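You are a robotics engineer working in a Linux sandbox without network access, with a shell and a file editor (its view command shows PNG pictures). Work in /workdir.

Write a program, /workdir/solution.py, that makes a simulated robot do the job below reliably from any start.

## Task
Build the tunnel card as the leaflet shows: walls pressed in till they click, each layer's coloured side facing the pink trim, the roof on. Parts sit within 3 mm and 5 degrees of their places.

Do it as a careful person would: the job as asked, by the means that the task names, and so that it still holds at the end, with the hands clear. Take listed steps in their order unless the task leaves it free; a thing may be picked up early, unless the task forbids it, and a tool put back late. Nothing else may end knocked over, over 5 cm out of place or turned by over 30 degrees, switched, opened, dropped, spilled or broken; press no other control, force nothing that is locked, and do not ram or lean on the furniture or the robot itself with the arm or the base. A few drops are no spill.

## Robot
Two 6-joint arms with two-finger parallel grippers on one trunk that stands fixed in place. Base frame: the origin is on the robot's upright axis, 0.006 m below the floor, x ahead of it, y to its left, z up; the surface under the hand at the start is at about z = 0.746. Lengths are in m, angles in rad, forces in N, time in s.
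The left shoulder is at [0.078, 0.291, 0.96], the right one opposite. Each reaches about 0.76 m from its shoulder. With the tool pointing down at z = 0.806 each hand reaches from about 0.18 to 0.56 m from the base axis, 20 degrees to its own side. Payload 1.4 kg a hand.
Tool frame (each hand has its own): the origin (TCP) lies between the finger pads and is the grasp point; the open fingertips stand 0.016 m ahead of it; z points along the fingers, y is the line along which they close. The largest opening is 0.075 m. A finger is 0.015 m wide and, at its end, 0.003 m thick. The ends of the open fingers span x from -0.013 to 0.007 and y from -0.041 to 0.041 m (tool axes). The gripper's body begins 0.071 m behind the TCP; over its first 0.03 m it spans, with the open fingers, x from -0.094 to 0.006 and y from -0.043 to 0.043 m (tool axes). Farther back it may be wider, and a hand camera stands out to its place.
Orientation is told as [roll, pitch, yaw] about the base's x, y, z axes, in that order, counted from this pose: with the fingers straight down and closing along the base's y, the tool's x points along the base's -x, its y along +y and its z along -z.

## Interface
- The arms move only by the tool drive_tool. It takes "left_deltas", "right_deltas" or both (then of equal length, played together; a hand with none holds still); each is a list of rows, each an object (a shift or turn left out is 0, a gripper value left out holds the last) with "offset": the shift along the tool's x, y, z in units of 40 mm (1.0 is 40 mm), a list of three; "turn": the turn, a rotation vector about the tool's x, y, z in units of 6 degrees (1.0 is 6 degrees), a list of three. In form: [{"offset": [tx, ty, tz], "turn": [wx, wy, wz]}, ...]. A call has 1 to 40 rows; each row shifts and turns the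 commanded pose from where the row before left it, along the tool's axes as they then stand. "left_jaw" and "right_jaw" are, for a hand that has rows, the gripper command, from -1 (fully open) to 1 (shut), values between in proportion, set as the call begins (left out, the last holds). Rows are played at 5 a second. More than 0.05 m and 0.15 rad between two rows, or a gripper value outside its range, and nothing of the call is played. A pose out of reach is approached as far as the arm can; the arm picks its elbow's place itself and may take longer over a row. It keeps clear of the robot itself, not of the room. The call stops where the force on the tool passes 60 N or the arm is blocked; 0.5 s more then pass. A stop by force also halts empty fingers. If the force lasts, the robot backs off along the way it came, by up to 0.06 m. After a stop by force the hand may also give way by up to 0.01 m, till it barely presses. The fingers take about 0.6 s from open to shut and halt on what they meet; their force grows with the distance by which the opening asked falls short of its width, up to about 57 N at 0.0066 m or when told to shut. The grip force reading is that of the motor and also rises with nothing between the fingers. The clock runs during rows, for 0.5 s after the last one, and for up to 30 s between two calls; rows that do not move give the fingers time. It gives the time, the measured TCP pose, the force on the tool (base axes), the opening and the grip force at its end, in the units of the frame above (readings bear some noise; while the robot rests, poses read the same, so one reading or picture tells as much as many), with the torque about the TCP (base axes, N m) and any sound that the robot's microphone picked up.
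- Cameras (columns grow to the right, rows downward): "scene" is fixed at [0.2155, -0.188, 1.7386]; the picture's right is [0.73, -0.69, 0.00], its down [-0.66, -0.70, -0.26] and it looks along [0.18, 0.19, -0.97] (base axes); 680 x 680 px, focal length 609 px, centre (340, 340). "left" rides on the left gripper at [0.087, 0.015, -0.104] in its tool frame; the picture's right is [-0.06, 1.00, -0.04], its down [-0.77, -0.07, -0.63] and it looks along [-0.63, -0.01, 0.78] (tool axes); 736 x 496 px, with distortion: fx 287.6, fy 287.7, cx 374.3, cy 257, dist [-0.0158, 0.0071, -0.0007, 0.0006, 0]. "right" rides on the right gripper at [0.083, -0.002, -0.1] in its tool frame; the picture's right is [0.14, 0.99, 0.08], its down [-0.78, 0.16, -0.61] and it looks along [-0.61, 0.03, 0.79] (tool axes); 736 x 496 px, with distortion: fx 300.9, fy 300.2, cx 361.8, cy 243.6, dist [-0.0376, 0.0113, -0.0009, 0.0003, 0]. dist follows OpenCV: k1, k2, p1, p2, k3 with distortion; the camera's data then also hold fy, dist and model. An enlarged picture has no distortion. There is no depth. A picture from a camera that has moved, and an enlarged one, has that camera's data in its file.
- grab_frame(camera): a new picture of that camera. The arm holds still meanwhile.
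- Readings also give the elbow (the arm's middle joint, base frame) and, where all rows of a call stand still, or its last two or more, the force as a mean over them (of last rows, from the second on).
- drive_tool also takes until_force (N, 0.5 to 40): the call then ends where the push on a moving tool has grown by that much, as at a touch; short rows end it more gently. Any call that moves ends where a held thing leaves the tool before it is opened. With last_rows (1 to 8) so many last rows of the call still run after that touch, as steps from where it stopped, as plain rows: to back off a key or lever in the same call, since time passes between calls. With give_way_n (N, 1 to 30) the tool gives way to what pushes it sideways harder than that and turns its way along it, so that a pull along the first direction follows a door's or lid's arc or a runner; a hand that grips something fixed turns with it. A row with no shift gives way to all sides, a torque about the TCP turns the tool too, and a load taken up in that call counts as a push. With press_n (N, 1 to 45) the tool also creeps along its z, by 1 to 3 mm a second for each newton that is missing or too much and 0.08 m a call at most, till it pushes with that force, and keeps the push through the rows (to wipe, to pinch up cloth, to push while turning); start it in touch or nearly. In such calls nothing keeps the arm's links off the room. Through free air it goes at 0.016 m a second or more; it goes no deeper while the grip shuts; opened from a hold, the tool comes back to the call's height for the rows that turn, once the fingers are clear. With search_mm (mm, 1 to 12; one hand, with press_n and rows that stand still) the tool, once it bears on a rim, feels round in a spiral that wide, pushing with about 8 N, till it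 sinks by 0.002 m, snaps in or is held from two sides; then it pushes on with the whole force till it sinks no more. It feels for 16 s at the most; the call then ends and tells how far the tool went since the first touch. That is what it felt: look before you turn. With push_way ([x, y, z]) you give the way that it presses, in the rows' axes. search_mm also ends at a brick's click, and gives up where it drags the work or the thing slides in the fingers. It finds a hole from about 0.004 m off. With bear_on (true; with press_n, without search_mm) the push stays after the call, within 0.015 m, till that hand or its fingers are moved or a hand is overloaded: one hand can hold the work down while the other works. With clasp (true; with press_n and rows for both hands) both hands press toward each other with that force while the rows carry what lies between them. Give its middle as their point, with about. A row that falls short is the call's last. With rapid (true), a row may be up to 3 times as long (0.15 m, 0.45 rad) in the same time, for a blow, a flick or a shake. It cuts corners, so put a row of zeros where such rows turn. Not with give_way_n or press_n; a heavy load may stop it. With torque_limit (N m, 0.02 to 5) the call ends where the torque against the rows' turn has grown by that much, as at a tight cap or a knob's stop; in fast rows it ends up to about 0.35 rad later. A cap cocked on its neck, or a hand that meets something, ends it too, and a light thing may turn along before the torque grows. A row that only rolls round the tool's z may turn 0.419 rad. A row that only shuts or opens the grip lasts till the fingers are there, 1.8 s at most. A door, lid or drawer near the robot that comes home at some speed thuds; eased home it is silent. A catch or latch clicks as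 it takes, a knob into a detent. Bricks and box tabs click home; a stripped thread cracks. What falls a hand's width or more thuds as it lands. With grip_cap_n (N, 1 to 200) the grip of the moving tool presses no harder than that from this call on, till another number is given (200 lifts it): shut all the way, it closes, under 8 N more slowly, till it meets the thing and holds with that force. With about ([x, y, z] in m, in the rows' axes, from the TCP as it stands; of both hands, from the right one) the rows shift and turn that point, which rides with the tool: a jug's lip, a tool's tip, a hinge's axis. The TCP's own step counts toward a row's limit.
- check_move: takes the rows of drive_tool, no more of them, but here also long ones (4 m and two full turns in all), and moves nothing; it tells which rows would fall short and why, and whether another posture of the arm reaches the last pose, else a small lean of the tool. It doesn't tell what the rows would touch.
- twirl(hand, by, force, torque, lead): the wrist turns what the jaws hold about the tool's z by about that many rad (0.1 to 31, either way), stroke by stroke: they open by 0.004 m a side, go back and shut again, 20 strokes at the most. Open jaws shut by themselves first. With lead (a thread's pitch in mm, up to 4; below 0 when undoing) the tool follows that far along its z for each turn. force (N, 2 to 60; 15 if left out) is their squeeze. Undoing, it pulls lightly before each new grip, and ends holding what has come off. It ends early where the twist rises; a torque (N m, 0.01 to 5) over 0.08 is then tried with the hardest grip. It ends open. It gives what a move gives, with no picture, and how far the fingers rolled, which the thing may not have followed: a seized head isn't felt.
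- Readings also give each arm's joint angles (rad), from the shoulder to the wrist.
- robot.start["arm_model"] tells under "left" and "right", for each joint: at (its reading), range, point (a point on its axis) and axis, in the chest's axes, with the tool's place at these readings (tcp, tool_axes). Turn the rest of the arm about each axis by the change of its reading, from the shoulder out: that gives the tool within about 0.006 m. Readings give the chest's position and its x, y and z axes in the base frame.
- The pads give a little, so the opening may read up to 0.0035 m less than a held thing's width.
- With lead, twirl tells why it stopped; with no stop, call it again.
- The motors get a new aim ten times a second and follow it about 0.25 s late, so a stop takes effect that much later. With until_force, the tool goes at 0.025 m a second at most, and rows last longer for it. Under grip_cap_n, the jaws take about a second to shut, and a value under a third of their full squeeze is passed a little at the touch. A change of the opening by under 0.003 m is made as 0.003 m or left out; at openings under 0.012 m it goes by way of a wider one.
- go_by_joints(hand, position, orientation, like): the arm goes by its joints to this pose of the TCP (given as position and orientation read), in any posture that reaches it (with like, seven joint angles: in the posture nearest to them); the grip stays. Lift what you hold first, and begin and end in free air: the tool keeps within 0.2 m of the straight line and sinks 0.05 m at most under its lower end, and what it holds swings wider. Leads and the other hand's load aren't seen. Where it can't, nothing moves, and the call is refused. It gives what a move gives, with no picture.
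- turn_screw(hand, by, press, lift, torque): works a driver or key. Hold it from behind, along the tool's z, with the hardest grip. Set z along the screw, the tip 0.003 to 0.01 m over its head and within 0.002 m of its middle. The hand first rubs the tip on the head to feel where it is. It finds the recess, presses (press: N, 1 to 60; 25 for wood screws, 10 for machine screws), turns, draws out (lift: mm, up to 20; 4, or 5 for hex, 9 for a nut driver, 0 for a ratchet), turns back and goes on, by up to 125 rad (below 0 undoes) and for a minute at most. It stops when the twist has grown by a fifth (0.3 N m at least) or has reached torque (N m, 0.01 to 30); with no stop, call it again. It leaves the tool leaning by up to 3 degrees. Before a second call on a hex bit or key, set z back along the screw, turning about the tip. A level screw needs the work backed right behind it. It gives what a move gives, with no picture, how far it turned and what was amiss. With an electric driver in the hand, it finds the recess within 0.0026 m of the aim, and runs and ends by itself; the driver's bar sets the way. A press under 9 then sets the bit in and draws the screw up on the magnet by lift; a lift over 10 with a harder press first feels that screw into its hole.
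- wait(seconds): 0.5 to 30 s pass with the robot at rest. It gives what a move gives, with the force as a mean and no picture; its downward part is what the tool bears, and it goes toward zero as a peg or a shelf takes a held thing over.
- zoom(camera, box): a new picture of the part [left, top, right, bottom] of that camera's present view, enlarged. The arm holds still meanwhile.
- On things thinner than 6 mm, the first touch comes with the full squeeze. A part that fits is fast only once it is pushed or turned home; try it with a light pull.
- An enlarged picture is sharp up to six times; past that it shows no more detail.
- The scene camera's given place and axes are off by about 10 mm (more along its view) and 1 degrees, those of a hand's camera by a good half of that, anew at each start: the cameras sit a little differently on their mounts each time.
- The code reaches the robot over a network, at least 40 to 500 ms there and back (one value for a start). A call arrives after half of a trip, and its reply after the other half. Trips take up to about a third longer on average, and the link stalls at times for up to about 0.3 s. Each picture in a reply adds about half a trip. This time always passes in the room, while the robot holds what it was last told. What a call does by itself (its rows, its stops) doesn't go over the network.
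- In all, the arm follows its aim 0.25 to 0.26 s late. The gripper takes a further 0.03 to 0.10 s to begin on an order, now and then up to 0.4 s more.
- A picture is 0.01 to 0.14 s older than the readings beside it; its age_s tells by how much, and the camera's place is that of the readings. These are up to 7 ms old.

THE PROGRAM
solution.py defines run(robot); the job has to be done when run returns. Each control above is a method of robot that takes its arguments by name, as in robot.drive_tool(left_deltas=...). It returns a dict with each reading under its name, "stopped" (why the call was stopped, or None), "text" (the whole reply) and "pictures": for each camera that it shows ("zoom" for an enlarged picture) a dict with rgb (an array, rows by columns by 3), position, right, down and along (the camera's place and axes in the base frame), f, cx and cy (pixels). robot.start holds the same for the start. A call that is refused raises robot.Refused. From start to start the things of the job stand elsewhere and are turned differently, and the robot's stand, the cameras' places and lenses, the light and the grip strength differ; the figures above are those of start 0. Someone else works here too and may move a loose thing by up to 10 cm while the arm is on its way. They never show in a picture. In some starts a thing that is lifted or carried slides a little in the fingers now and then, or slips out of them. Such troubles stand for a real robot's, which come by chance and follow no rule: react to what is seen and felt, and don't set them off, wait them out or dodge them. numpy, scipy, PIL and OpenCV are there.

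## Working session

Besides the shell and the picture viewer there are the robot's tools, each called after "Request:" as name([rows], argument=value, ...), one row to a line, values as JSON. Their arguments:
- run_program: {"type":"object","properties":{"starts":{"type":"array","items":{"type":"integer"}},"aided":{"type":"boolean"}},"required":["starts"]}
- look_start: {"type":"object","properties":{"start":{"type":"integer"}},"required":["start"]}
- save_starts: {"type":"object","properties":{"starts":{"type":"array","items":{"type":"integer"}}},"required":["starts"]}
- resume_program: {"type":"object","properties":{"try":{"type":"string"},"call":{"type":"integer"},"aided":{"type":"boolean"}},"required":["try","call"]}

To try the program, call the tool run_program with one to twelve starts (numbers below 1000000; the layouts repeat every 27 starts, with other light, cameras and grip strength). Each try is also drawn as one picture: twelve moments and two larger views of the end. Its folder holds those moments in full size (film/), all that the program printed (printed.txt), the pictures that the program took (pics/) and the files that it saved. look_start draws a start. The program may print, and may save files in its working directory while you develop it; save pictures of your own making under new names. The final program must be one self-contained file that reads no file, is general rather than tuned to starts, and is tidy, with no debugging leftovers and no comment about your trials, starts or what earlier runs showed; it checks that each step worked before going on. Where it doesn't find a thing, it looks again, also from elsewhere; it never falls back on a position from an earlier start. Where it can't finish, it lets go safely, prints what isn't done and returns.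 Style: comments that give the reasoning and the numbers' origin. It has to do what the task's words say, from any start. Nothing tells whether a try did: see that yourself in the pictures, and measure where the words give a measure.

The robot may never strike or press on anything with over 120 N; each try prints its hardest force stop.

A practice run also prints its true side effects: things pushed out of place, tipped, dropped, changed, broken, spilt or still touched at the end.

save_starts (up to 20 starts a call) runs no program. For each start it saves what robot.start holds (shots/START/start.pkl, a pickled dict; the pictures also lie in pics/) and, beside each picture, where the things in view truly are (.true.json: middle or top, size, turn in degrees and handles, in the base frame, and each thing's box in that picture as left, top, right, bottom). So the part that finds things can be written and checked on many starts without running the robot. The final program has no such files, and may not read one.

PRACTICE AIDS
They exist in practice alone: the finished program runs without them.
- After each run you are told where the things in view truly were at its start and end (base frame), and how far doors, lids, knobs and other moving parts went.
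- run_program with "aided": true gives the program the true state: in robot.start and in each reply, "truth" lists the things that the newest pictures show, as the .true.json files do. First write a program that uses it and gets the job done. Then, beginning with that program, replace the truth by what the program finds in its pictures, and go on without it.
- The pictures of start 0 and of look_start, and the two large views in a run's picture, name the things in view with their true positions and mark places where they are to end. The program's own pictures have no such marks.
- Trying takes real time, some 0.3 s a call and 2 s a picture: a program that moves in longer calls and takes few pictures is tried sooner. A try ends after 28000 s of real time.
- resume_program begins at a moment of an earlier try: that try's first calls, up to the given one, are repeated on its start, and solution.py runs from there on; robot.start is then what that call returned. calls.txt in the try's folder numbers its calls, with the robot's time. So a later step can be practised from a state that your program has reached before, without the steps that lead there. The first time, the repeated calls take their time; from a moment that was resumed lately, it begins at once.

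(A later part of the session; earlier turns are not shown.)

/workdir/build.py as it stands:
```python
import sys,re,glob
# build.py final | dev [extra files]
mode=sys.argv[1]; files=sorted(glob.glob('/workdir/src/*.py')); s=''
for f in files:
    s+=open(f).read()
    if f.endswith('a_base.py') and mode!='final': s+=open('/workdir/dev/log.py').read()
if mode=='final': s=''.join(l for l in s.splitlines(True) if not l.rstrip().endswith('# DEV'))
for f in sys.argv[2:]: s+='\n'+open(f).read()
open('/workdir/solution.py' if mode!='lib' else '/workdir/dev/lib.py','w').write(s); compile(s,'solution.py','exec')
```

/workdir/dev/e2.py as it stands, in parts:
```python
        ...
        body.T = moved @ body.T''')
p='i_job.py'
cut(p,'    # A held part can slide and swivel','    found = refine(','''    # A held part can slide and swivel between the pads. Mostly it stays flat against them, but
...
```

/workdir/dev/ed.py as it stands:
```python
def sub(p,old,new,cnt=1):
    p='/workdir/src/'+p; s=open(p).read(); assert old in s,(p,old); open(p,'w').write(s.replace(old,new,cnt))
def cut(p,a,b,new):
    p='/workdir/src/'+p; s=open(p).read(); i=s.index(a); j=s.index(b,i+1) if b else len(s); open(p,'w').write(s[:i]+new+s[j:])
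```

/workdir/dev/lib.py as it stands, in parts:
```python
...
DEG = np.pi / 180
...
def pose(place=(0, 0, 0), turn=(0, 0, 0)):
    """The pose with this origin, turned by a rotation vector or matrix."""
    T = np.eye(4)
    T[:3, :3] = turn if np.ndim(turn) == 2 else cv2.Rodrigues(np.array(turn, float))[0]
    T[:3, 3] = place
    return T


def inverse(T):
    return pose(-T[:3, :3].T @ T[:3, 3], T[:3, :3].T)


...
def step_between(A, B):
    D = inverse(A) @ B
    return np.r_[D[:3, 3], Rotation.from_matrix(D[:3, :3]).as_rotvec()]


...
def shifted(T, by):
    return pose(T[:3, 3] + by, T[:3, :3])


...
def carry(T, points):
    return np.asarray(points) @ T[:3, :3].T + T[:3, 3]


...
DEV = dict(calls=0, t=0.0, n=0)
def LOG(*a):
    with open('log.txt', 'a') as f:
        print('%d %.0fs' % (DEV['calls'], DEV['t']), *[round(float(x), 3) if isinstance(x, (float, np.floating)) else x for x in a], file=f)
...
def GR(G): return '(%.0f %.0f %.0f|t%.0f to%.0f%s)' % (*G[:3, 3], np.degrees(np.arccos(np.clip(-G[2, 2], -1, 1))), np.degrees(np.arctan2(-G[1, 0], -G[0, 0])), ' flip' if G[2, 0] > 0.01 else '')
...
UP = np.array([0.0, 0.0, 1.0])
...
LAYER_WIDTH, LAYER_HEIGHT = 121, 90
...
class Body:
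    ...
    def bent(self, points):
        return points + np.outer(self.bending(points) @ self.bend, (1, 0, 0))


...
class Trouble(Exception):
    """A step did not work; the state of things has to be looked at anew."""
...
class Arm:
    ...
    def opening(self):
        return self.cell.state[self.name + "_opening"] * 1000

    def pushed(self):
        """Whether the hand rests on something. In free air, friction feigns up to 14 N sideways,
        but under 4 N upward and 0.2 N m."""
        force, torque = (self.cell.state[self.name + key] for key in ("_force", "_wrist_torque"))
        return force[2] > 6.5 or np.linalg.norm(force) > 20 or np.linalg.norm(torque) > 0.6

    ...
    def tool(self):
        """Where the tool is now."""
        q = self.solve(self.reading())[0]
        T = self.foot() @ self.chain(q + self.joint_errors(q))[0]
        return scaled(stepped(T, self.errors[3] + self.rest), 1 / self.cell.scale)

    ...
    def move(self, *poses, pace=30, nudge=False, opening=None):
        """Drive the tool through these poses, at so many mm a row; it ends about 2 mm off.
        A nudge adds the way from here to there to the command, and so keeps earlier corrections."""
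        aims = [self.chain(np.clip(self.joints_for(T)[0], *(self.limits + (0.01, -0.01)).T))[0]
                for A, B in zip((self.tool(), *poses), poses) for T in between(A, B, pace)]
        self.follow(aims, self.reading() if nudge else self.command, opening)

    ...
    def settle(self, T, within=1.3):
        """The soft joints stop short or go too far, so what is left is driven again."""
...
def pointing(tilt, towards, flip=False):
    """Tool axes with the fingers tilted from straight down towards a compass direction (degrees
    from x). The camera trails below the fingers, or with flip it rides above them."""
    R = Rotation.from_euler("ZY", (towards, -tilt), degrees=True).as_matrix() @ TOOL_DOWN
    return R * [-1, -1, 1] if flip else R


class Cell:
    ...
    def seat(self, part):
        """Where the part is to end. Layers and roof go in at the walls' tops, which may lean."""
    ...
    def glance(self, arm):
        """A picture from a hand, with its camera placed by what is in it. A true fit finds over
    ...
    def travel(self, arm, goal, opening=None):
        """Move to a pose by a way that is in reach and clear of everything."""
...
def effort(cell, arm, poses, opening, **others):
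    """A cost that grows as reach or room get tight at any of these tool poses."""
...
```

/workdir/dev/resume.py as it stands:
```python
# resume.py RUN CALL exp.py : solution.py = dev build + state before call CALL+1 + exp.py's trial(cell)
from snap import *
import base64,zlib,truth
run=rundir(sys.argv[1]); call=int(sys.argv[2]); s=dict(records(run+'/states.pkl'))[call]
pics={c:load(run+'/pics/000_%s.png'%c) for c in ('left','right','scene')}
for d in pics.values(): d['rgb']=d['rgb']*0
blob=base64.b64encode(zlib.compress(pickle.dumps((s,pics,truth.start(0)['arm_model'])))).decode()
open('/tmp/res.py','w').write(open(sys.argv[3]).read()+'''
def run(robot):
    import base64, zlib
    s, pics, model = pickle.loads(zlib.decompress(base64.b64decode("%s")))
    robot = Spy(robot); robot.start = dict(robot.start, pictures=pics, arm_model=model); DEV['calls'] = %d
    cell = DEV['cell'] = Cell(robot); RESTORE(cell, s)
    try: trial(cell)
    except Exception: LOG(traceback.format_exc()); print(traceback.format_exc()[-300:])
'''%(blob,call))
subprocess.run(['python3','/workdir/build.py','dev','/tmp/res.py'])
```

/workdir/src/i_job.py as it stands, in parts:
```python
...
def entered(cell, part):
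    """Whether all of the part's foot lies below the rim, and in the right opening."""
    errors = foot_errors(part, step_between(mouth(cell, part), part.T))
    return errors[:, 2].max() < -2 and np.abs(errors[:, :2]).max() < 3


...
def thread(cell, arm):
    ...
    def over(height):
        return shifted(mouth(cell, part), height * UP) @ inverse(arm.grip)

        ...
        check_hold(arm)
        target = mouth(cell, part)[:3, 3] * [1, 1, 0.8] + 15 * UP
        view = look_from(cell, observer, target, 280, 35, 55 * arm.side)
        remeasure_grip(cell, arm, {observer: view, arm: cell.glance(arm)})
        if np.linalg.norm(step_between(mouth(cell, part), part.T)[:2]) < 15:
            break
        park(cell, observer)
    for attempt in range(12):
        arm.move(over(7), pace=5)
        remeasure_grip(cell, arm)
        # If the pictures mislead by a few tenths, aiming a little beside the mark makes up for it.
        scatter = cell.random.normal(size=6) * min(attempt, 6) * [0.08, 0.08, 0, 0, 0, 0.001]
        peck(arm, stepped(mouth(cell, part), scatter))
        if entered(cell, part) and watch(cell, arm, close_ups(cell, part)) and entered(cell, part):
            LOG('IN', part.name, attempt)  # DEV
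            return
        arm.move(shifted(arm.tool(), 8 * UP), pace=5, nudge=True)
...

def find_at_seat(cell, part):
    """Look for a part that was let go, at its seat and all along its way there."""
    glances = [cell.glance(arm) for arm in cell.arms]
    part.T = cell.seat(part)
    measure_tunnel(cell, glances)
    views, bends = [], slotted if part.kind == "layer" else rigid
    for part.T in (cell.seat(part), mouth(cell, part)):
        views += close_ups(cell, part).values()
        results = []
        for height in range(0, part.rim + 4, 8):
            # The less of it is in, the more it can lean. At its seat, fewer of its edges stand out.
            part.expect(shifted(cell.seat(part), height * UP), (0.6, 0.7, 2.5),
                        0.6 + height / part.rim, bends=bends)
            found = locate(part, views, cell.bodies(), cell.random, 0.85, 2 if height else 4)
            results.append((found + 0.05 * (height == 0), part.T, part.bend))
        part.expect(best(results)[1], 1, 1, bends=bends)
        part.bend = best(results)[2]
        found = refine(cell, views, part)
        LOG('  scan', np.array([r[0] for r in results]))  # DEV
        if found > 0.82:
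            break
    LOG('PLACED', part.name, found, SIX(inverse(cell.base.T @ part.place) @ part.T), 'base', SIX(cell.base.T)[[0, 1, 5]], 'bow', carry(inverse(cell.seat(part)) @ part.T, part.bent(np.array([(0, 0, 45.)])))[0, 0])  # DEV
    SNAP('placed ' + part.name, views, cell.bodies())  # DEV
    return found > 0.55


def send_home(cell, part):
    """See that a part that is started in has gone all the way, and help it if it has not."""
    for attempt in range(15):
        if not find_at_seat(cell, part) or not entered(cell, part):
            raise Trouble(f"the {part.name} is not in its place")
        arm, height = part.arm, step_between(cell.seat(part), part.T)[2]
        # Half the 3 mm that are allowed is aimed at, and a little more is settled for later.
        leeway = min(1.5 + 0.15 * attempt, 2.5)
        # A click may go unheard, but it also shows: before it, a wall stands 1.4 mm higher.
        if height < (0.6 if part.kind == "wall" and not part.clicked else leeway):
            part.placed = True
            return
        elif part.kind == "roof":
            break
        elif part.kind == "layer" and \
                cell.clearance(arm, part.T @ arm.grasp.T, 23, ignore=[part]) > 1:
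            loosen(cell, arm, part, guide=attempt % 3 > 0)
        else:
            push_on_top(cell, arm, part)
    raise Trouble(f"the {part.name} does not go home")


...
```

```bash
cd /workdir; for r in 048 049 050 051 052 053 054; do echo "== $r"; ls runs/${r}_start78 | tr '\n' ' '; echo; grep -v -E 'locate|glance|scan|travel' runs/${r}_start78/log.txt | cut -c1-130 | head -14; done
```

```text
== 048
calls.pkl calls.txt film film.png log.txt pics printed.txt snaps.pkl solution.py states.pkl 
271 375s STROKE 40 45 4 [-0.18 44.65 93.8 ] [-2.3, -0.5, 0.9]
272 376s STROKE 40 45 2 [-0.45 44.53 91.88] [-0.6, 0.0, 1.4]
277 381s STROKE 40 45 0 [ 0.69 45.51 91.53] [5.0, 1.9, 0.2]
281 385s STROKE 40 45 -3 [-0.08 44.9  86.97] [-0.9, -0.2, 1.6]
284 389s STROKE 40 22 -4 [-0.31 21.92 86.22] [6.9, 4.2, 0.3]
285 390s PINCH 2.2
291 399s STROKE 40 -22 -4 [  0.35 -21.81  86.35] [2.2, 1.5, 4.4]
292 401s PINCH 2.2
300 404s BOW teal layer -0.413
300 404s PLACED teal layer 0.923 [ 1.39 -0.74  0.23 -0.    0.    0.91] base [ -0.88 -10.92  -4.  ]
304 420s STROKE 40 45 4 [ 0.03 45.18 94.49] [-1.1, -0.4, 1.3]
309 425s STROKE 40 45 2 [ 0.7  45.19 92.1 ] [5.4, 2.5, -1.0]
310 426s STROKE 40 45 0 [-0.54 44.98 90.12] [5.7, 3.2, -0.3]
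312 428s STROKE 40 45 -3 [-0.29 44.84 87.7 ] [1.5, 1.3, 1.4]
== 049
calls.pkl calls.txt film film.png log.txt pics printed.txt snaps.pkl solution.py states.pkl 
== 050
calls.pkl calls.txt film film.png log.txt pics printed.txt snaps.pkl solution.py states.pkl 
312 438s STROKE 47 4 [-5.51 47.15 93.97] [-8.2, -3.5, -0.6]
314 440s STROKE 47 2 [-5.86 47.82 93.55] [3.9, 3.2, 6.9]
315 440s STROKE 47 0 [-5.88 47.81 92.56] [3.2, 1.6, 8.9]
316 442s STROKE 47 -3 [-5.51 48.1  90.99] [2.9, 2.1, 15.0]
319 445s   hunt tunnel 0.258 0.33 [ 6.79 98.59 -0.56  0.34  0.25 -4.23]
319 445s   hunt tunnel 0.249 0.431 [ 1.59 99.16 -0.09  0.11  0.1   0.42]
319 445s   hunt tunnel 0.246 0.736 [  3.04 -26.88   0.01   0.01  -0.01   0.91]
319 445s   hunt tunnel 0.234 0.422 [  3.17 -38.74   0.04  -0.01   0.12   0.84]
319 445s   hunt tunnel 0.231 0.354 [ 10.17 -34.84   0.7   -0.09  -0.04   7.63]
322 458s   hunt tunnel 0.264 0.62 [  2.   -42.68   0.98  -0.23  -0.3   -0.1 ]
322 458s   hunt tunnel 0.246 0.401 [ 3.02 84.13  1.16 -0.28 -0.26 -1.6 ]
322 458s   hunt tunnel 0.235 0.372 [  3.01 -49.72  -1.68   2.34  -0.2    0.74]
322 458s   hunt tunnel 0.233 0.365 [ 4.75 83.58  0.01 -0.04 -0.23 -2.99]
322 458s   hunt tunnel 0.227 0.226 [ 26.44  73.61   0.34   0.77   0.61 -22.6 ]
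== 051
calls.pkl calls.txt film film.png log.txt pics printed.txt snaps.pkl solution.py states.pkl 
307 433s STRAIGHTEN 4.932 30
313 439s STROKE 1.5 [0.74 1.46 3.4 ] [-7.2, -4.3, 5.8]
320 440s PLACED teal layer 0.392 [ 1.85  0.62  3.41  1.31  1.03 -0.24] base [-7.06 -4.03  1.38]
321 451s STRAIGHTEN 4.997 30
328 458s STROKE 1.5 [-1.25  0.66  2.84] [1.5, -0.4, 13.9]
335 459s PLACED teal layer 0.437 [ 0.25 -0.    4.75  0.15  2.21  0.1 ] base [-6.55 -3.49  1.18]
336 471s STRAIGHTEN 4.994 30
342 476s STROKE 1.5 [0.21 0.41 3.1 ] [-4.0, -4.0, 9.7]
349 478s PLACED teal layer 0.431 [ 2.81 -0.68 94.28  3.    0.61  2.41] base [-6.4  -3.16  1.12]
== 052
calls.pkl calls.txt film film.png log.txt pics printed.txt snaps.pkl solution.py states.pkl 
307 433s STRAIGHTEN 6.617 40
313 438s STROKE 1.5 [ 0.08 -0.17  0.18] [-4.1, -2.5, -0.5]
314 439s STROKE 0 [0.09 0.3  0.64] [-0.1, 0.1, 2.5]
315 440s STROKE -1.5 [-0.38 -0.09 -1.48] [0.0, 1.0, 0.3]
316 441s STROKE -3.5 [-1.17  0.79  0.6 ] [-3.4, -2.0, 0.9]
323 448s BOW teal layer 2.152 0.931
323 448s PLACED teal layer 0.931 [ 0.08 -0.35  0.   -0.   -0.   -0.04] base [-12.5   -7.29   3.08]
324 460s STRAIGHTEN 6.533 40
331 466s STROKE 1.5 [-1.19 -1.15 -1.91] [-0.8, 0.4, -1.0]
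332 468s STROKE 0 [-0.07  0.34  0.25] [-3.6, -1.6, -0.9]
333 468s STROKE -1.5 [0.24 0.53 1.74] [0.1, -0.1, 0.3]
334 470s STROKE -3.5 [ 1.13 -0.48 -0.86] [1.1, 0.4, 0.8]
341 476s BOW teal layer 2.796 0.928
341 476s PLACED teal layer 0.928 [ 0.07 -0.33  0.   -0.    0.   -0.05] base [-16.78  -9.76   4.41]
== 053
calls.pkl calls.txt film film.png log.txt pics printed.txt snaps.pkl solution.py states.pkl 
== 054
calls.pkl calls.txt film film.png log.txt pics printed.txt snaps.pkl solution.py states.pkl 
```

```bash
cd /workdir/dev; cat > e.py <<'EOF'
from ed import *
sub('i_job.py','def find_at_seat','''def bow(cell, part):
    """How far the part's middle stands behind its place."""
    return carry(inverse(cell.seat(part)) @ part.T, part.bent(np.array([45 * UP])))[0, 0]


def straighten(cell, arm, part):
    """A layer may land bowed towards the one behind. Pulling at it would only drag the base along,
    so a finger is wedged between the two: in near the wall, where there is room, and on to the
    middle till, 27 mm from its tip, it is as thick as the gap should be wide."""
    def stroke(tilt):
        finger = pose((-10, 0, 0), pointing(tilt, -90 * arm.side)) @ pose((-5, 0, -16.5))
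        return [cell.seat(part) @ shifted(finger, (x, y * arm.side, LAYER_HEIGHT + z))
                for x, y, z in ((4.6, -40, 25), (4.6, -40, 4), (4.6, -40, -4),
                                (1.5, -10, -27 * np.cos(tilt * DEG)), (1.5, -10, 30))]

    layers = [layer for layer in cell.parts if layer.kind == "layer"]
    above, near, start, end, away = stroke(min(range(0, 61, 10), key=lambda tilt: (
        effort(cell, arm, stroke(tilt), 20, ignore=layers) + tilt / 10)))
    cell.travel(arm, above, 20 * cell.scale)
    arm.move(near, pace=6)
    cell.glance(arm)
    arm.settle(near, 1)
    arm.move(start, pace=3, nudge=True)
    LOG('STROKE', GR(start), arm.opening(), (arm.tool() - start)[:3, 3], cell.state[arm.name + '_force'])  # DEV
    # A tip that has landed on an edge would drag the tunnel along.
    if (arm.tool() - start)[2, 3] < 2:
        arm.move(end, pace=4, nudge=True)
        LOG('WEDGE', (arm.tool() - end)[:3, 3], cell.state[arm.name + '_force'])  # DEV
        if DEV.get('look'): find_at_seat(cell, part)  # DEV
    arm.move(shifted(arm.tool(), (away - arm.tool())[2, 3] * UP), pace=5, nudge=True)


def find_at_seat''')
EOF
python3 e.py; cat > x1.py <<'EOF'
def trial(cell):
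    part = cell.parts[4]; part.placed = False; arm = part.arm; DEV['look'] = 1
    find_at_seat(cell, part)
    for i in range(2):
        straighten(cell, arm, part); find_at_seat(cell, part)
EOF
python3 resume.py 055_105 360 x1.py
```

```text
(no output)
```

Request:
resume_program(try="runs/055_start105", call=360, aided=true)

```text
start 105: the program ran to its end; ended at 565 s after 38 calls; force stops 0; side effects: none; picture: runs/057_start105/film.png
truly, at the start (base frame, m): orange sky layer middle [0.414, -0.203, 0.8], turned -93.0 degrees; purple hill layer middle [0.602, 0.165, 0.792], turned -93.0 degrees; teal tree layer middle [0.429, 0.174, 0.795], turned -93.0 degrees; pink tulip layer middle [0.5, -0.207, 0.799], turned -93.0 degrees; cream window layer middle [0.511, 0.169, 0.801], turned -93.0 degrees; tunnel card roof middle [0.596, -0.242, 0.769], turned -139.0 degrees; white grooved wall middle [0.538, 0.292, 0.807], turned 87.0 degrees; white grooved wall middle [0.462, -0.302, 0.807], turned -87.0 degrees; beech feed block middle [0.462, 0.775, 0.774], turned -94.0 degrees
truly, at the end (base frame, m): orange sky layer middle [0.518, -0.023, 0.812], turned -93.0 degrees; purple hill layer middle [0.509, -0.023, 0.804], turned -93.0 degrees; teal tree layer middle [0.5, -0.023, 0.807], turned -93.0 degrees; pink tulip layer middle [0.487, -0.206, 0.799], turned -90.0 degrees; cream window layer middle [0.482, 0.171, 0.801], turned -90.0 degrees; tunnel card roof middle [0.586, -0.236, 0.769], turned -137.0 degrees; white grooved wall middle [0.503, 0.04, 0.811], turned 86.0 degrees; white grooved wall middle [0.495, -0.085, 0.811], turned -93.0 degrees; tunnel card base middle [0.491, -0.022, 0.761], turned -93.0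 degrees; blue project board middle [0.484, -0.017, 0.76], turned -90.0 degrees; tunnel card leaflet middle [0.775, 0.019, 0.88], turned -92.0 degrees
```

```bash
cd /workdir; grep -v -E 'locate|glance|scan|travel' runs/057_start105/log.txt | cut -c1-150
```

```text
366 0s PLACED teal layer 0.773 [ 0.54 -0.07  0.34 -0.46 -0.49  0.16] base [ 9.36 -3.83 -4.3 ] bow 3.597
371 532s STROKE (17 29 114|t40 to86) 19.5 [-1.23 -0.6   0.89] [-0.1, 0.3, 2.4]
372 534s WEDGE [ 0.3  -1.77 -4.22] [4.9, 2.8, -0.3]
378 534s PLACED teal layer 0.833 [ 0.52  0.54  2.5  -0.43 -0.43  0.08] base [ 6.96 -5.03 -3.71] bow 3.095
383 545s PLACED teal layer 0.924 [ 0.43 -0.47  0.68 -0.46 -0.29  0.24] base [ 6.16 -5.03 -3.31] bow 1.152
388 555s STROKE (13 28 114|t40 to87) 19.5 [ 1.35  0.22 -0.76] [-9.4, -3.6, 0.1]
389 558s WEDGE [-0.71 -1.05 -3.87] [5.5, 3.5, -0.4]
393 558s PLACED teal layer 0.84 [ 0.06 -0.16  1.18 -0.15 -0.61 -0.21] base [ 5.64 -5.24 -3.22] bow -0.616
398 564s PLACED teal layer 0.921 [ 0.4  -0.63  0.55 -0.28 -0.23  0.39] base [ 5.82 -5.32 -3.25] bow 0.85
```

```bash
cd /workdir/dev; cat > x1.py <<'EOF'
def trial(cell):
    part = cell.parts[4]; part.placed = False; arm = part.arm
    find_at_seat(cell, part); find_at_seat(cell, cell.parts[3])
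    for i in range(2):
        straighten(cell, arm, part); find_at_seat(cell, part); find_at_seat(cell, cell.parts[3])
        if bow(cell, part) < 2: break
EOF
python3 resume.py 047_78 306 x1.py
```

```text
(no output)
```

Request:
resume_program(try="runs/047_start78", call=306, aided=true)

```text
start 78: the program ran to its end; ended at 498 s after 46 calls; force stops 0; side effects: none; picture: runs/058_start78/film.png
truly, at the start (base frame, m): orange sky layer middle [0.414, -0.203, 0.8], turned -93.0 degrees; purple hill layer middle [0.602, 0.166, 0.792], turned -93.0 degrees; teal tree layer middle [0.428, 0.174, 0.795], turned -93.0 degrees; pink tulip layer middle [0.5, -0.207, 0.799], turned -93.0 degrees; cream window layer middle [0.511, 0.17, 0.801], turned -93.0 degrees; tunnel card roof middle [0.596, -0.242, 0.769], turned -139.0 degrees; white grooved wall middle [0.538, 0.292, 0.807], turned 87.0 degrees; white grooved wall middle [0.462, -0.301, 0.807], turned -87.0 degrees; tunnel card base middle [0.506, -0.019, 0.761], turned -93.0 degrees; blue project board middle [0.504, -0.018, 0.76], turned -93.0 degrees
truly, at the end (base frame, m): orange sky layer middle [0.499, -0.022, 0.812], turned -87.0 degrees; purple hill layer middle [0.49, -0.022, 0.804], turned -87.0 degrees; teal tree layer middle [0.48, -0.022, 0.807], turned -88.0 degrees; pink tulip layer middle [0.487, -0.205, 0.799], turned -90.0 degrees; cream window layer middle [0.478, 0.172, 0.801], turned -90.0 degrees; tunnel card roof middle [0.584, -0.235, 0.769], turned -136.0 degrees; white grooved wall middle [0.478, 0.04, 0.811], turned 92.0 degrees; white grooved wall middle [0.483, -0.085, 0.811], turned -88.0 degrees; tunnel card base middle [0.472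, -0.023, 0.761], turned -87.0 degrees; blue project board middle [0.481, -0.017, 0.76], turned -90.0 degrees; tunnel card leaflet middle [0.775, 0.02, 0.88], turned -92.0 degrees
```

```bash
cd /workdir; grep -v -E 'locate|glance|scan|travel' runs/058_start78/log.txt | cut -c1-150; cd dev; python3 resume.py 047_74 266 x1.py
```

```text
312 0s PLACED teal layer 0.839 [-0.09  0.17  0.3  -0.48 -0.26  0.49] base [-7.14 -4.15  1.37] bow 3.556
316 0s PLACED purple layer 0.943 [-0.3  -0.3   0.21 -0.03 -0.41  0.27] base [-7.1  -4.18  1.35] bow -0.032
321 453s STROKE (-3 29 114|t40 to91) 19.8 [-0.58 -0.06  0.67] [-0.1, -0.7, 3.0]
322 456s WEDGE [ 0.61  2.68 -2.8 ] [5.2, 4.1, -0.6]
329 458s PLACED teal layer 0.838 [ 0.69 -0.05  0.41 -0.44 -0.55  0.13] base [-10.32  -6.14   2.26] bow 2.192
333 458s PLACED purple layer 0.924 [ 0.08 -0.66  0.27 -0.17 -0.05 -0.09] base [-10.27  -6.2    2.24] bow 0.615
340 480s STROKE (-7 27 114|t40 to92) 19.8 [0.6  0.36 1.34] [-0.4, -0.2, 2.0]
341 483s WEDGE [ 1.64  0.32 -2.88] [7.1, 3.3, 0.0]
348 486s PLACED teal layer 0.834 [ 0.72 -0.15  0.42 -0.57 -0.55  0.15] base [-10.9   -6.6    2.39] bow 2.583
352 486s PLACED purple layer 0.892 [ 0.18 -0.46  0.15 -0.13 -0.06  0.15] base [-10.87  -6.65   2.38] bow 0.811
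```

Request:
resume_program(try="runs/047_start74", call=266, aided=true)

```text
start 74: the program ran to its end; ended at 486 s after 46 calls; force stops 0; side effects: none; picture: runs/059_start74/film.png
truly, at the start (base frame, m): orange sky layer middle [0.419, -0.248, 0.799], turned -87.0 degrees; purple hill layer middle [0.565, 0.135, 0.792], turned -87.0 degrees; teal tree layer middle [0.393, 0.125, 0.794], turned -87.0 degrees; pink tulip layer middle [0.503, -0.243, 0.798], turned -87.0 degrees; cream window layer middle [0.478, 0.13, 0.8], turned -87.0 degrees; tunnel card roof middle [0.593, -0.267, 0.769], turned -87.0 degrees; white grooved wall middle [0.489, 0.254, 0.807], turned 93.0 degrees; white grooved wall middle [0.466, -0.369, 0.807], turned 93.0 degrees; tunnel card base middle [0.489, -0.057, 0.761], turned -87.0 degrees; blue project board middle [0.487, -0.057, 0.76], turned -87.0 degrees
truly, at the end (base frame, m): orange sky layer middle [0.517, -0.053, 0.811], turned -87.0 degrees; purple hill layer middle [0.508, -0.053, 0.804], turned -87.0 degrees; teal tree layer middle [0.499, -0.054, 0.806], turned -87.0 degrees; pink tulip layer middle [0.503, -0.243, 0.798], turned -87.0 degrees; cream window layer middle [0.478, 0.13, 0.8], turned -87.0 degrees; tunnel card roof middle [0.593, -0.268, 0.769], turned -87.0 degrees; white grooved wall middle [0.495, 0.008, 0.811], turned 93.0 degrees; white grooved wall middle [0.501, -0.116, 0.811], turned 93.0 degrees; tunnel card base middle [0.49, -0.054, 0.761], turned -87.0 degrees; blue project board middle [0.487, -0.057, 0.76], turned -87.0 degrees; tunnel card leaflet middle [0.77, -0.116, 0.88], turned -88.0 degrees
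```

```bash
cd /workdir; grep -v -E 'locate|glance|scan|travel' runs/059_start74/log.txt | cut -c1-150
```

```text
272 0s PLACED teal layer 0.761 [ 1.02  0.4   0.65 -0.35 -0.9  -0.14] base [ 4.21  3.66 -1.42] bow 3.38
276 0s PLACED purple layer 0.964 [ 0.23  0.38  0.15 -0.1  -0.05 -0.16] base [ 4.31  3.71 -1.43] bow 0.391
284 446s STROKE (10 37 114|t40 to89) 19.2 [-0.13 -1.    2.99] [-5.6, -2.1, 1.3]
291 448s PLACED teal layer 0.838 [ 1.23 -0.04  0.39 -0.38 -0.88 -0.2 ] base [ 4.35  3.7  -1.44] bow 3.618
295 448s PLACED purple layer 0.924 [-0.83  0.19  0.08  0.1   0.36 -0.04] base [ 4.38  3.65 -1.42] bow -1.705
302 474s STROKE (10 37 114|t40 to89) 19.2 [-1.1  -0.34  1.08] [-7.0, -3.1, 0.7]
303 476s WEDGE [ 0.93  1.93 -2.05] [8.2, 2.9, -1.0]
308 480s PLACED teal layer 0.966 [ 0.72 -0.03  0.64 -0.28 -0.46  0.12] base [ 1.15  2.43 -0.46] bow 1.874
312 480s PLACED purple layer 0.909 [-0.08 -0.35  0.12 -0.04 -0.27  0.23] base [ 1.14  2.42 -0.44] bow 0.535
```

```bash
cd /workdir/dev; cat > e.py <<'EOF'
from ed import *
cut('i_job.py','def straighten','def find_at_seat','''def straighten(cell, arm, part):
    """A layer may land bowed towards the one behind. Pulling at it would only drag the base along,
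    so a finger is wedged between the two: in near the wall, where there is room, and on to the
    middle. 30 mm from its tip the finger is 2 mm thicker than the gap, for the card springs back."""
    def stroke(tilt):
        finger = pose((-10, 0, 0), pointing(tilt, -90 * arm.side)) @ pose((-5, 0, -16.5))
        return [cell.seat(part) @ shifted(finger, (x, y * arm.side, LAYER_HEIGHT + z))
                for x, y, z in ((4.5, -40, 25), (4.5, -40, 4), (4.5, -40, -5.5),
                                (-1.5, -10, -30 * np.cos(tilt * DEG)), (-1.5, -10, 30))]

    layers = [layer for layer in cell.parts if layer.kind == "layer"]
    above, near, start, end, away = stroke(min(range(0, 61, 10), key=lambda tilt: (
        effort(cell, arm, stroke(tilt), 20, ignore=layers) + tilt / 10)))
    cell.travel(arm, above, 20 * cell.scale)
    arm.move(near, pace=6)
    cell.glance(arm)
    arm.settle(near, 1)
    arm.move(start, pace=3, nudge=True)
    LOG('STROKE', GR(start), arm.opening(), (arm.tool() - start)[:3, 3], cell.state[arm.name + '_force'])  # DEV
    # A tip that has landed on an edge would drag the tunnel along.
    if (arm.tool() - start)[2, 3] < 3.2 and not arm.pushed():
        arm.move(end, pace=4, nudge=True)
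        LOG('WEDGE', (arm.tool() - end)[:3, 3], cell.state[arm.name + '_force'])  # DEV
    arm.move(shifted(arm.tool(), (away - arm.tool())[2, 3] * UP), pace=5, nudge=True)


''')
EOF
python3 e.py; sed -i 's/< 2: break/< 1.5: break/' x1.py; python3 resume.py 047_78 306 x1.py
```

```text
(no output)
```

Request:
resume_program(try="runs/047_start78", call=306, aided=true)

```text
start 78: the program ran to its end; ended at 484 s after 41 calls; force stops 0; side effects: none; picture: runs/060_start78/film.png
truly, at the start (base frame, m): orange sky layer middle [0.414, -0.203, 0.8], turned -93.0 degrees; purple hill layer middle [0.602, 0.166, 0.792], turned -93.0 degrees; teal tree layer middle [0.428, 0.174, 0.795], turned -93.0 degrees; pink tulip layer middle [0.5, -0.207, 0.799], turned -93.0 degrees; cream window layer middle [0.511, 0.17, 0.801], turned -93.0 degrees; tunnel card roof middle [0.596, -0.242, 0.769], turned -139.0 degrees; white grooved wall middle [0.538, 0.292, 0.807], turned 87.0 degrees; white grooved wall middle [0.462, -0.301, 0.807], turned -87.0 degrees; tunnel card base middle [0.506, -0.019, 0.761], turned -93.0 degrees; blue project board middle [0.504, -0.018, 0.76], turned -93.0 degrees
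truly, at the end (base frame, m): orange sky layer middle [0.495, -0.023, 0.812], turned -86.0 degrees; purple hill layer middle [0.485, -0.024, 0.804], turned -86.0 degrees; teal tree layer middle [0.476, -0.024, 0.807], turned -86.0 degrees; pink tulip layer middle [0.487, -0.205, 0.799], turned -90.0 degrees; cream window layer middle [0.478, 0.172, 0.801], turned -90.0 degrees; tunnel card roof middle [0.584, -0.235, 0.769], turned -136.0 degrees; white grooved wall middle [0.472, 0.038, 0.811], turned 93.0 degrees; white grooved wall middle [0.48, -0.087, 0.811], turned -86.0 degrees; tunnel card base middle [0.468, -0.025, 0.761], turned -86.0 degrees; blue project board middle [0.481, -0.017, 0.76], turned -90.0 degrees; tunnel card leaflet middle [0.775, 0.02, 0.88], turned -92.0 degrees
```

```bash
cd /workdir; grep -v -E 'locate|glance|scan|travel' runs/060_start78/log.txt | cut -c1-150; cd dev; python3 resume.py 047_74 266 x1.py
```

```text
312 0s PLACED teal layer 0.849 [ 0.83  0.28  0.27 -0.5  -0.91 -0.06] base [-7.14 -4.13  1.37] bow 3.532
316 0s PLACED purple layer 0.945 [ 0.05 -0.15  0.2  -0.05  0.11 -0.06] base [-7.1  -4.18  1.35] bow 0.1
322 454s STROKE (-3 29 112|t40 to91) 19.8 [0.87 0.35 1.34] [-0.9, 0.0, 2.4]
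323 457s WEDGE [ 0.56  2.16 -2.34] [5.3, 3.4, -1.3]
328 460s PLACED teal layer 0.901 [ 0.72 -0.11  0.54 -0.45 -0.51  0.14] base [-13.32  -7.44   3.28] bow 2.641
332 460s PLACED purple layer 0.864 [ 0.37 -0.54  0.21  0.07  0.09  0.  ] base [-13.27  -7.45   3.27] bow 0.418
337 473s STROKE (-11 28 113|t30 to93) 19.8 [-1.07 -1.27 -2.15] [6.4, 2.8, 0.5]
338 476s WEDGE [1.91 1.15 0.23] [9.3, 4.8, -0.3]
343 479s PLACED teal layer 0.93 [ 0.76 -0.12  0.54 -0.42 -0.5   0.13] base [-15.36  -8.55   3.91] bow 2.398
347 479s PLACED purple layer 0.909 [ 0.38 -0.64  0.29 -0.03  0.1  -0.04] base [-15.35  -8.57   3.92] bow 0.383
```

Request:
resume_program(try="runs/047_start74", call=266, aided=true)

```text
start 74: the program ran to its end; ended at 482 s after 41 calls; force stops 0; side effects: none; picture: runs/061_start74/film.png
truly, at the start (base frame, m): orange sky layer middle [0.419, -0.248, 0.799], turned -87.0 degrees; purple hill layer middle [0.565, 0.135, 0.792], turned -87.0 degrees; teal tree layer middle [0.393, 0.125, 0.794], turned -87.0 degrees; pink tulip layer middle [0.503, -0.243, 0.798], turned -87.0 degrees; cream window layer middle [0.478, 0.13, 0.8], turned -87.0 degrees; tunnel card roof middle [0.593, -0.267, 0.769], turned -87.0 degrees; white grooved wall middle [0.489, 0.254, 0.807], turned 93.0 degrees; white grooved wall middle [0.466, -0.369, 0.807], turned 93.0 degrees; tunnel card base middle [0.489, -0.057, 0.761], turned -87.0 degrees; blue project board middle [0.487, -0.057, 0.76], turned -87.0 degrees
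truly, at the end (base frame, m): orange sky layer middle [0.512, -0.053, 0.811], turned -85.0 degrees; purple hill layer middle [0.503, -0.053, 0.804], turned -85.0 degrees; teal tree layer middle [0.493, -0.055, 0.806], turned -85.0 degrees; pink tulip layer middle [0.503, -0.243, 0.798], turned -87.0 degrees; cream window layer middle [0.478, 0.13, 0.8], turned -87.0 degrees; tunnel card roof middle [0.593, -0.268, 0.769], turned -87.0 degrees; white grooved wall middle [0.488, 0.007, 0.811], turned 95.0 degrees; white grooved wall middle [0.499, -0.116, 0.811], turned 95.0 degrees; tunnel card base middle [0.486, -0.055, 0.761], turned -85.0 degrees; blue project board middle [0.487, -0.057, 0.76], turned -87.0 degrees; tunnel card leaflet middle [0.77, -0.116, 0.88], turned -88.0 degrees
```

```bash
cd /workdir; grep -v -E 'locate|glance|scan|travel' runs/061_start74/log.txt | cut -c1-150
```

```text
272 0s PLACED teal layer 0.735 [ 1.03  0.37  0.64 -0.4  -0.93 -0.15] base [ 4.2   3.67 -1.42] bow 3.387
276 0s PLACED purple layer 0.964 [ 0.31  0.33  0.19 -0.15  0.01 -0.09] base [ 4.31  3.72 -1.43] bow 0.355
282 446s STROKE (10 37 112|t40 to89) 19.2 [ 0.56 -0.27  1.51] [-0.3, -0.4, 1.5]
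283 448s WEDGE [ 1.89  1.21 -1.73] [7.3, 2.9, -0.3]
288 452s PLACED teal layer 0.974 [ 0.78 -0.14  0.67 -0.41 -0.49  0.11] base [-0.62  1.97  0.17] bow 1.894
292 452s PLACED purple layer 0.919 [-0.23 -0.28 -0.01  0.19  0.39 -0.18] base [-0.63  1.98  0.18] bow -0.148
297 469s STROKE (4 35 112|t40 to90) 19.2 [ 0.32 -0.68  0.13] [0.6, 0.2, 0.8]
298 472s WEDGE [ 1.96 -0.1  -2.36] [6.4, 2.9, -0.6]
303 475s PLACED teal layer 0.958 [ 0.71 -0.49  0.66 -0.37 -0.33  0.22] base [-3.51  1.72  1.46] bow 1.037
307 475s PLACED purple layer 0.911 [0.07 0.06 0.05 0.2  0.06 0.07] base [-3.46  1.71  1.45] bow -0.11
```

```bash
cd /workdir/dev; cat > e.py <<'EOF'
from ed import *
cut('i_job.py','def send_home','        elif part.kind == "roof":','''def send_home(cell, part):
    """See that a part that is started in has gone all the way, and help it if it has not."""
    strokes = part.setbacks
    for attempt in range(15):
        if not find_at_seat(cell, part) or not entered(cell, part):
            raise Trouble(f"the {part.name} is not in its place")
        arm, height = part.arm, step_between(cell.seat(part), part.T)[2]
        # Half the 3 mm that are allowed is aimed at, and a little more is settled for later.
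        leeway = min(1.5 + 0.15 * attempt, 2.5)
        # A click may go unheard, but it also shows: before it, a wall stands 1.4 mm higher.
        if height < (0.6 if part.kind == "wall" and not part.clicked else leeway):
            part.placed = part.kind != "layer" or strokes > 2 or bow(cell, part) < 2.4 + strokes / 5
            if part.placed:
                return
            straighten(cell, arm, part)
            strokes += 1
''')
sub('i_job.py','arm.move(over(7), pace=5)','arm.move(over(7), pace=5, nudge=True)')
EOF
python3 e.py; cd ..; python3 build.py dev; cd dev; OMP_NUM_THREADS=1 timeout 500 python3 fake.py 3 | tail -5 | cut -c1-200; cd ..; python3 build.py dev; cp -r src src_062
```

```text
The tunnel card is built.
3 10s 160 lef 4 l(-2 t15); rig 3 r(-2 t5); ora 5 r(0 t22 L flip); pur 5 l(0 t50 L); tea 4 r(0 t34 R); pin 4 r(0 t26 R); cre 4 l(0 t42 L); roo 8 r(-20 13|t0 R)
```

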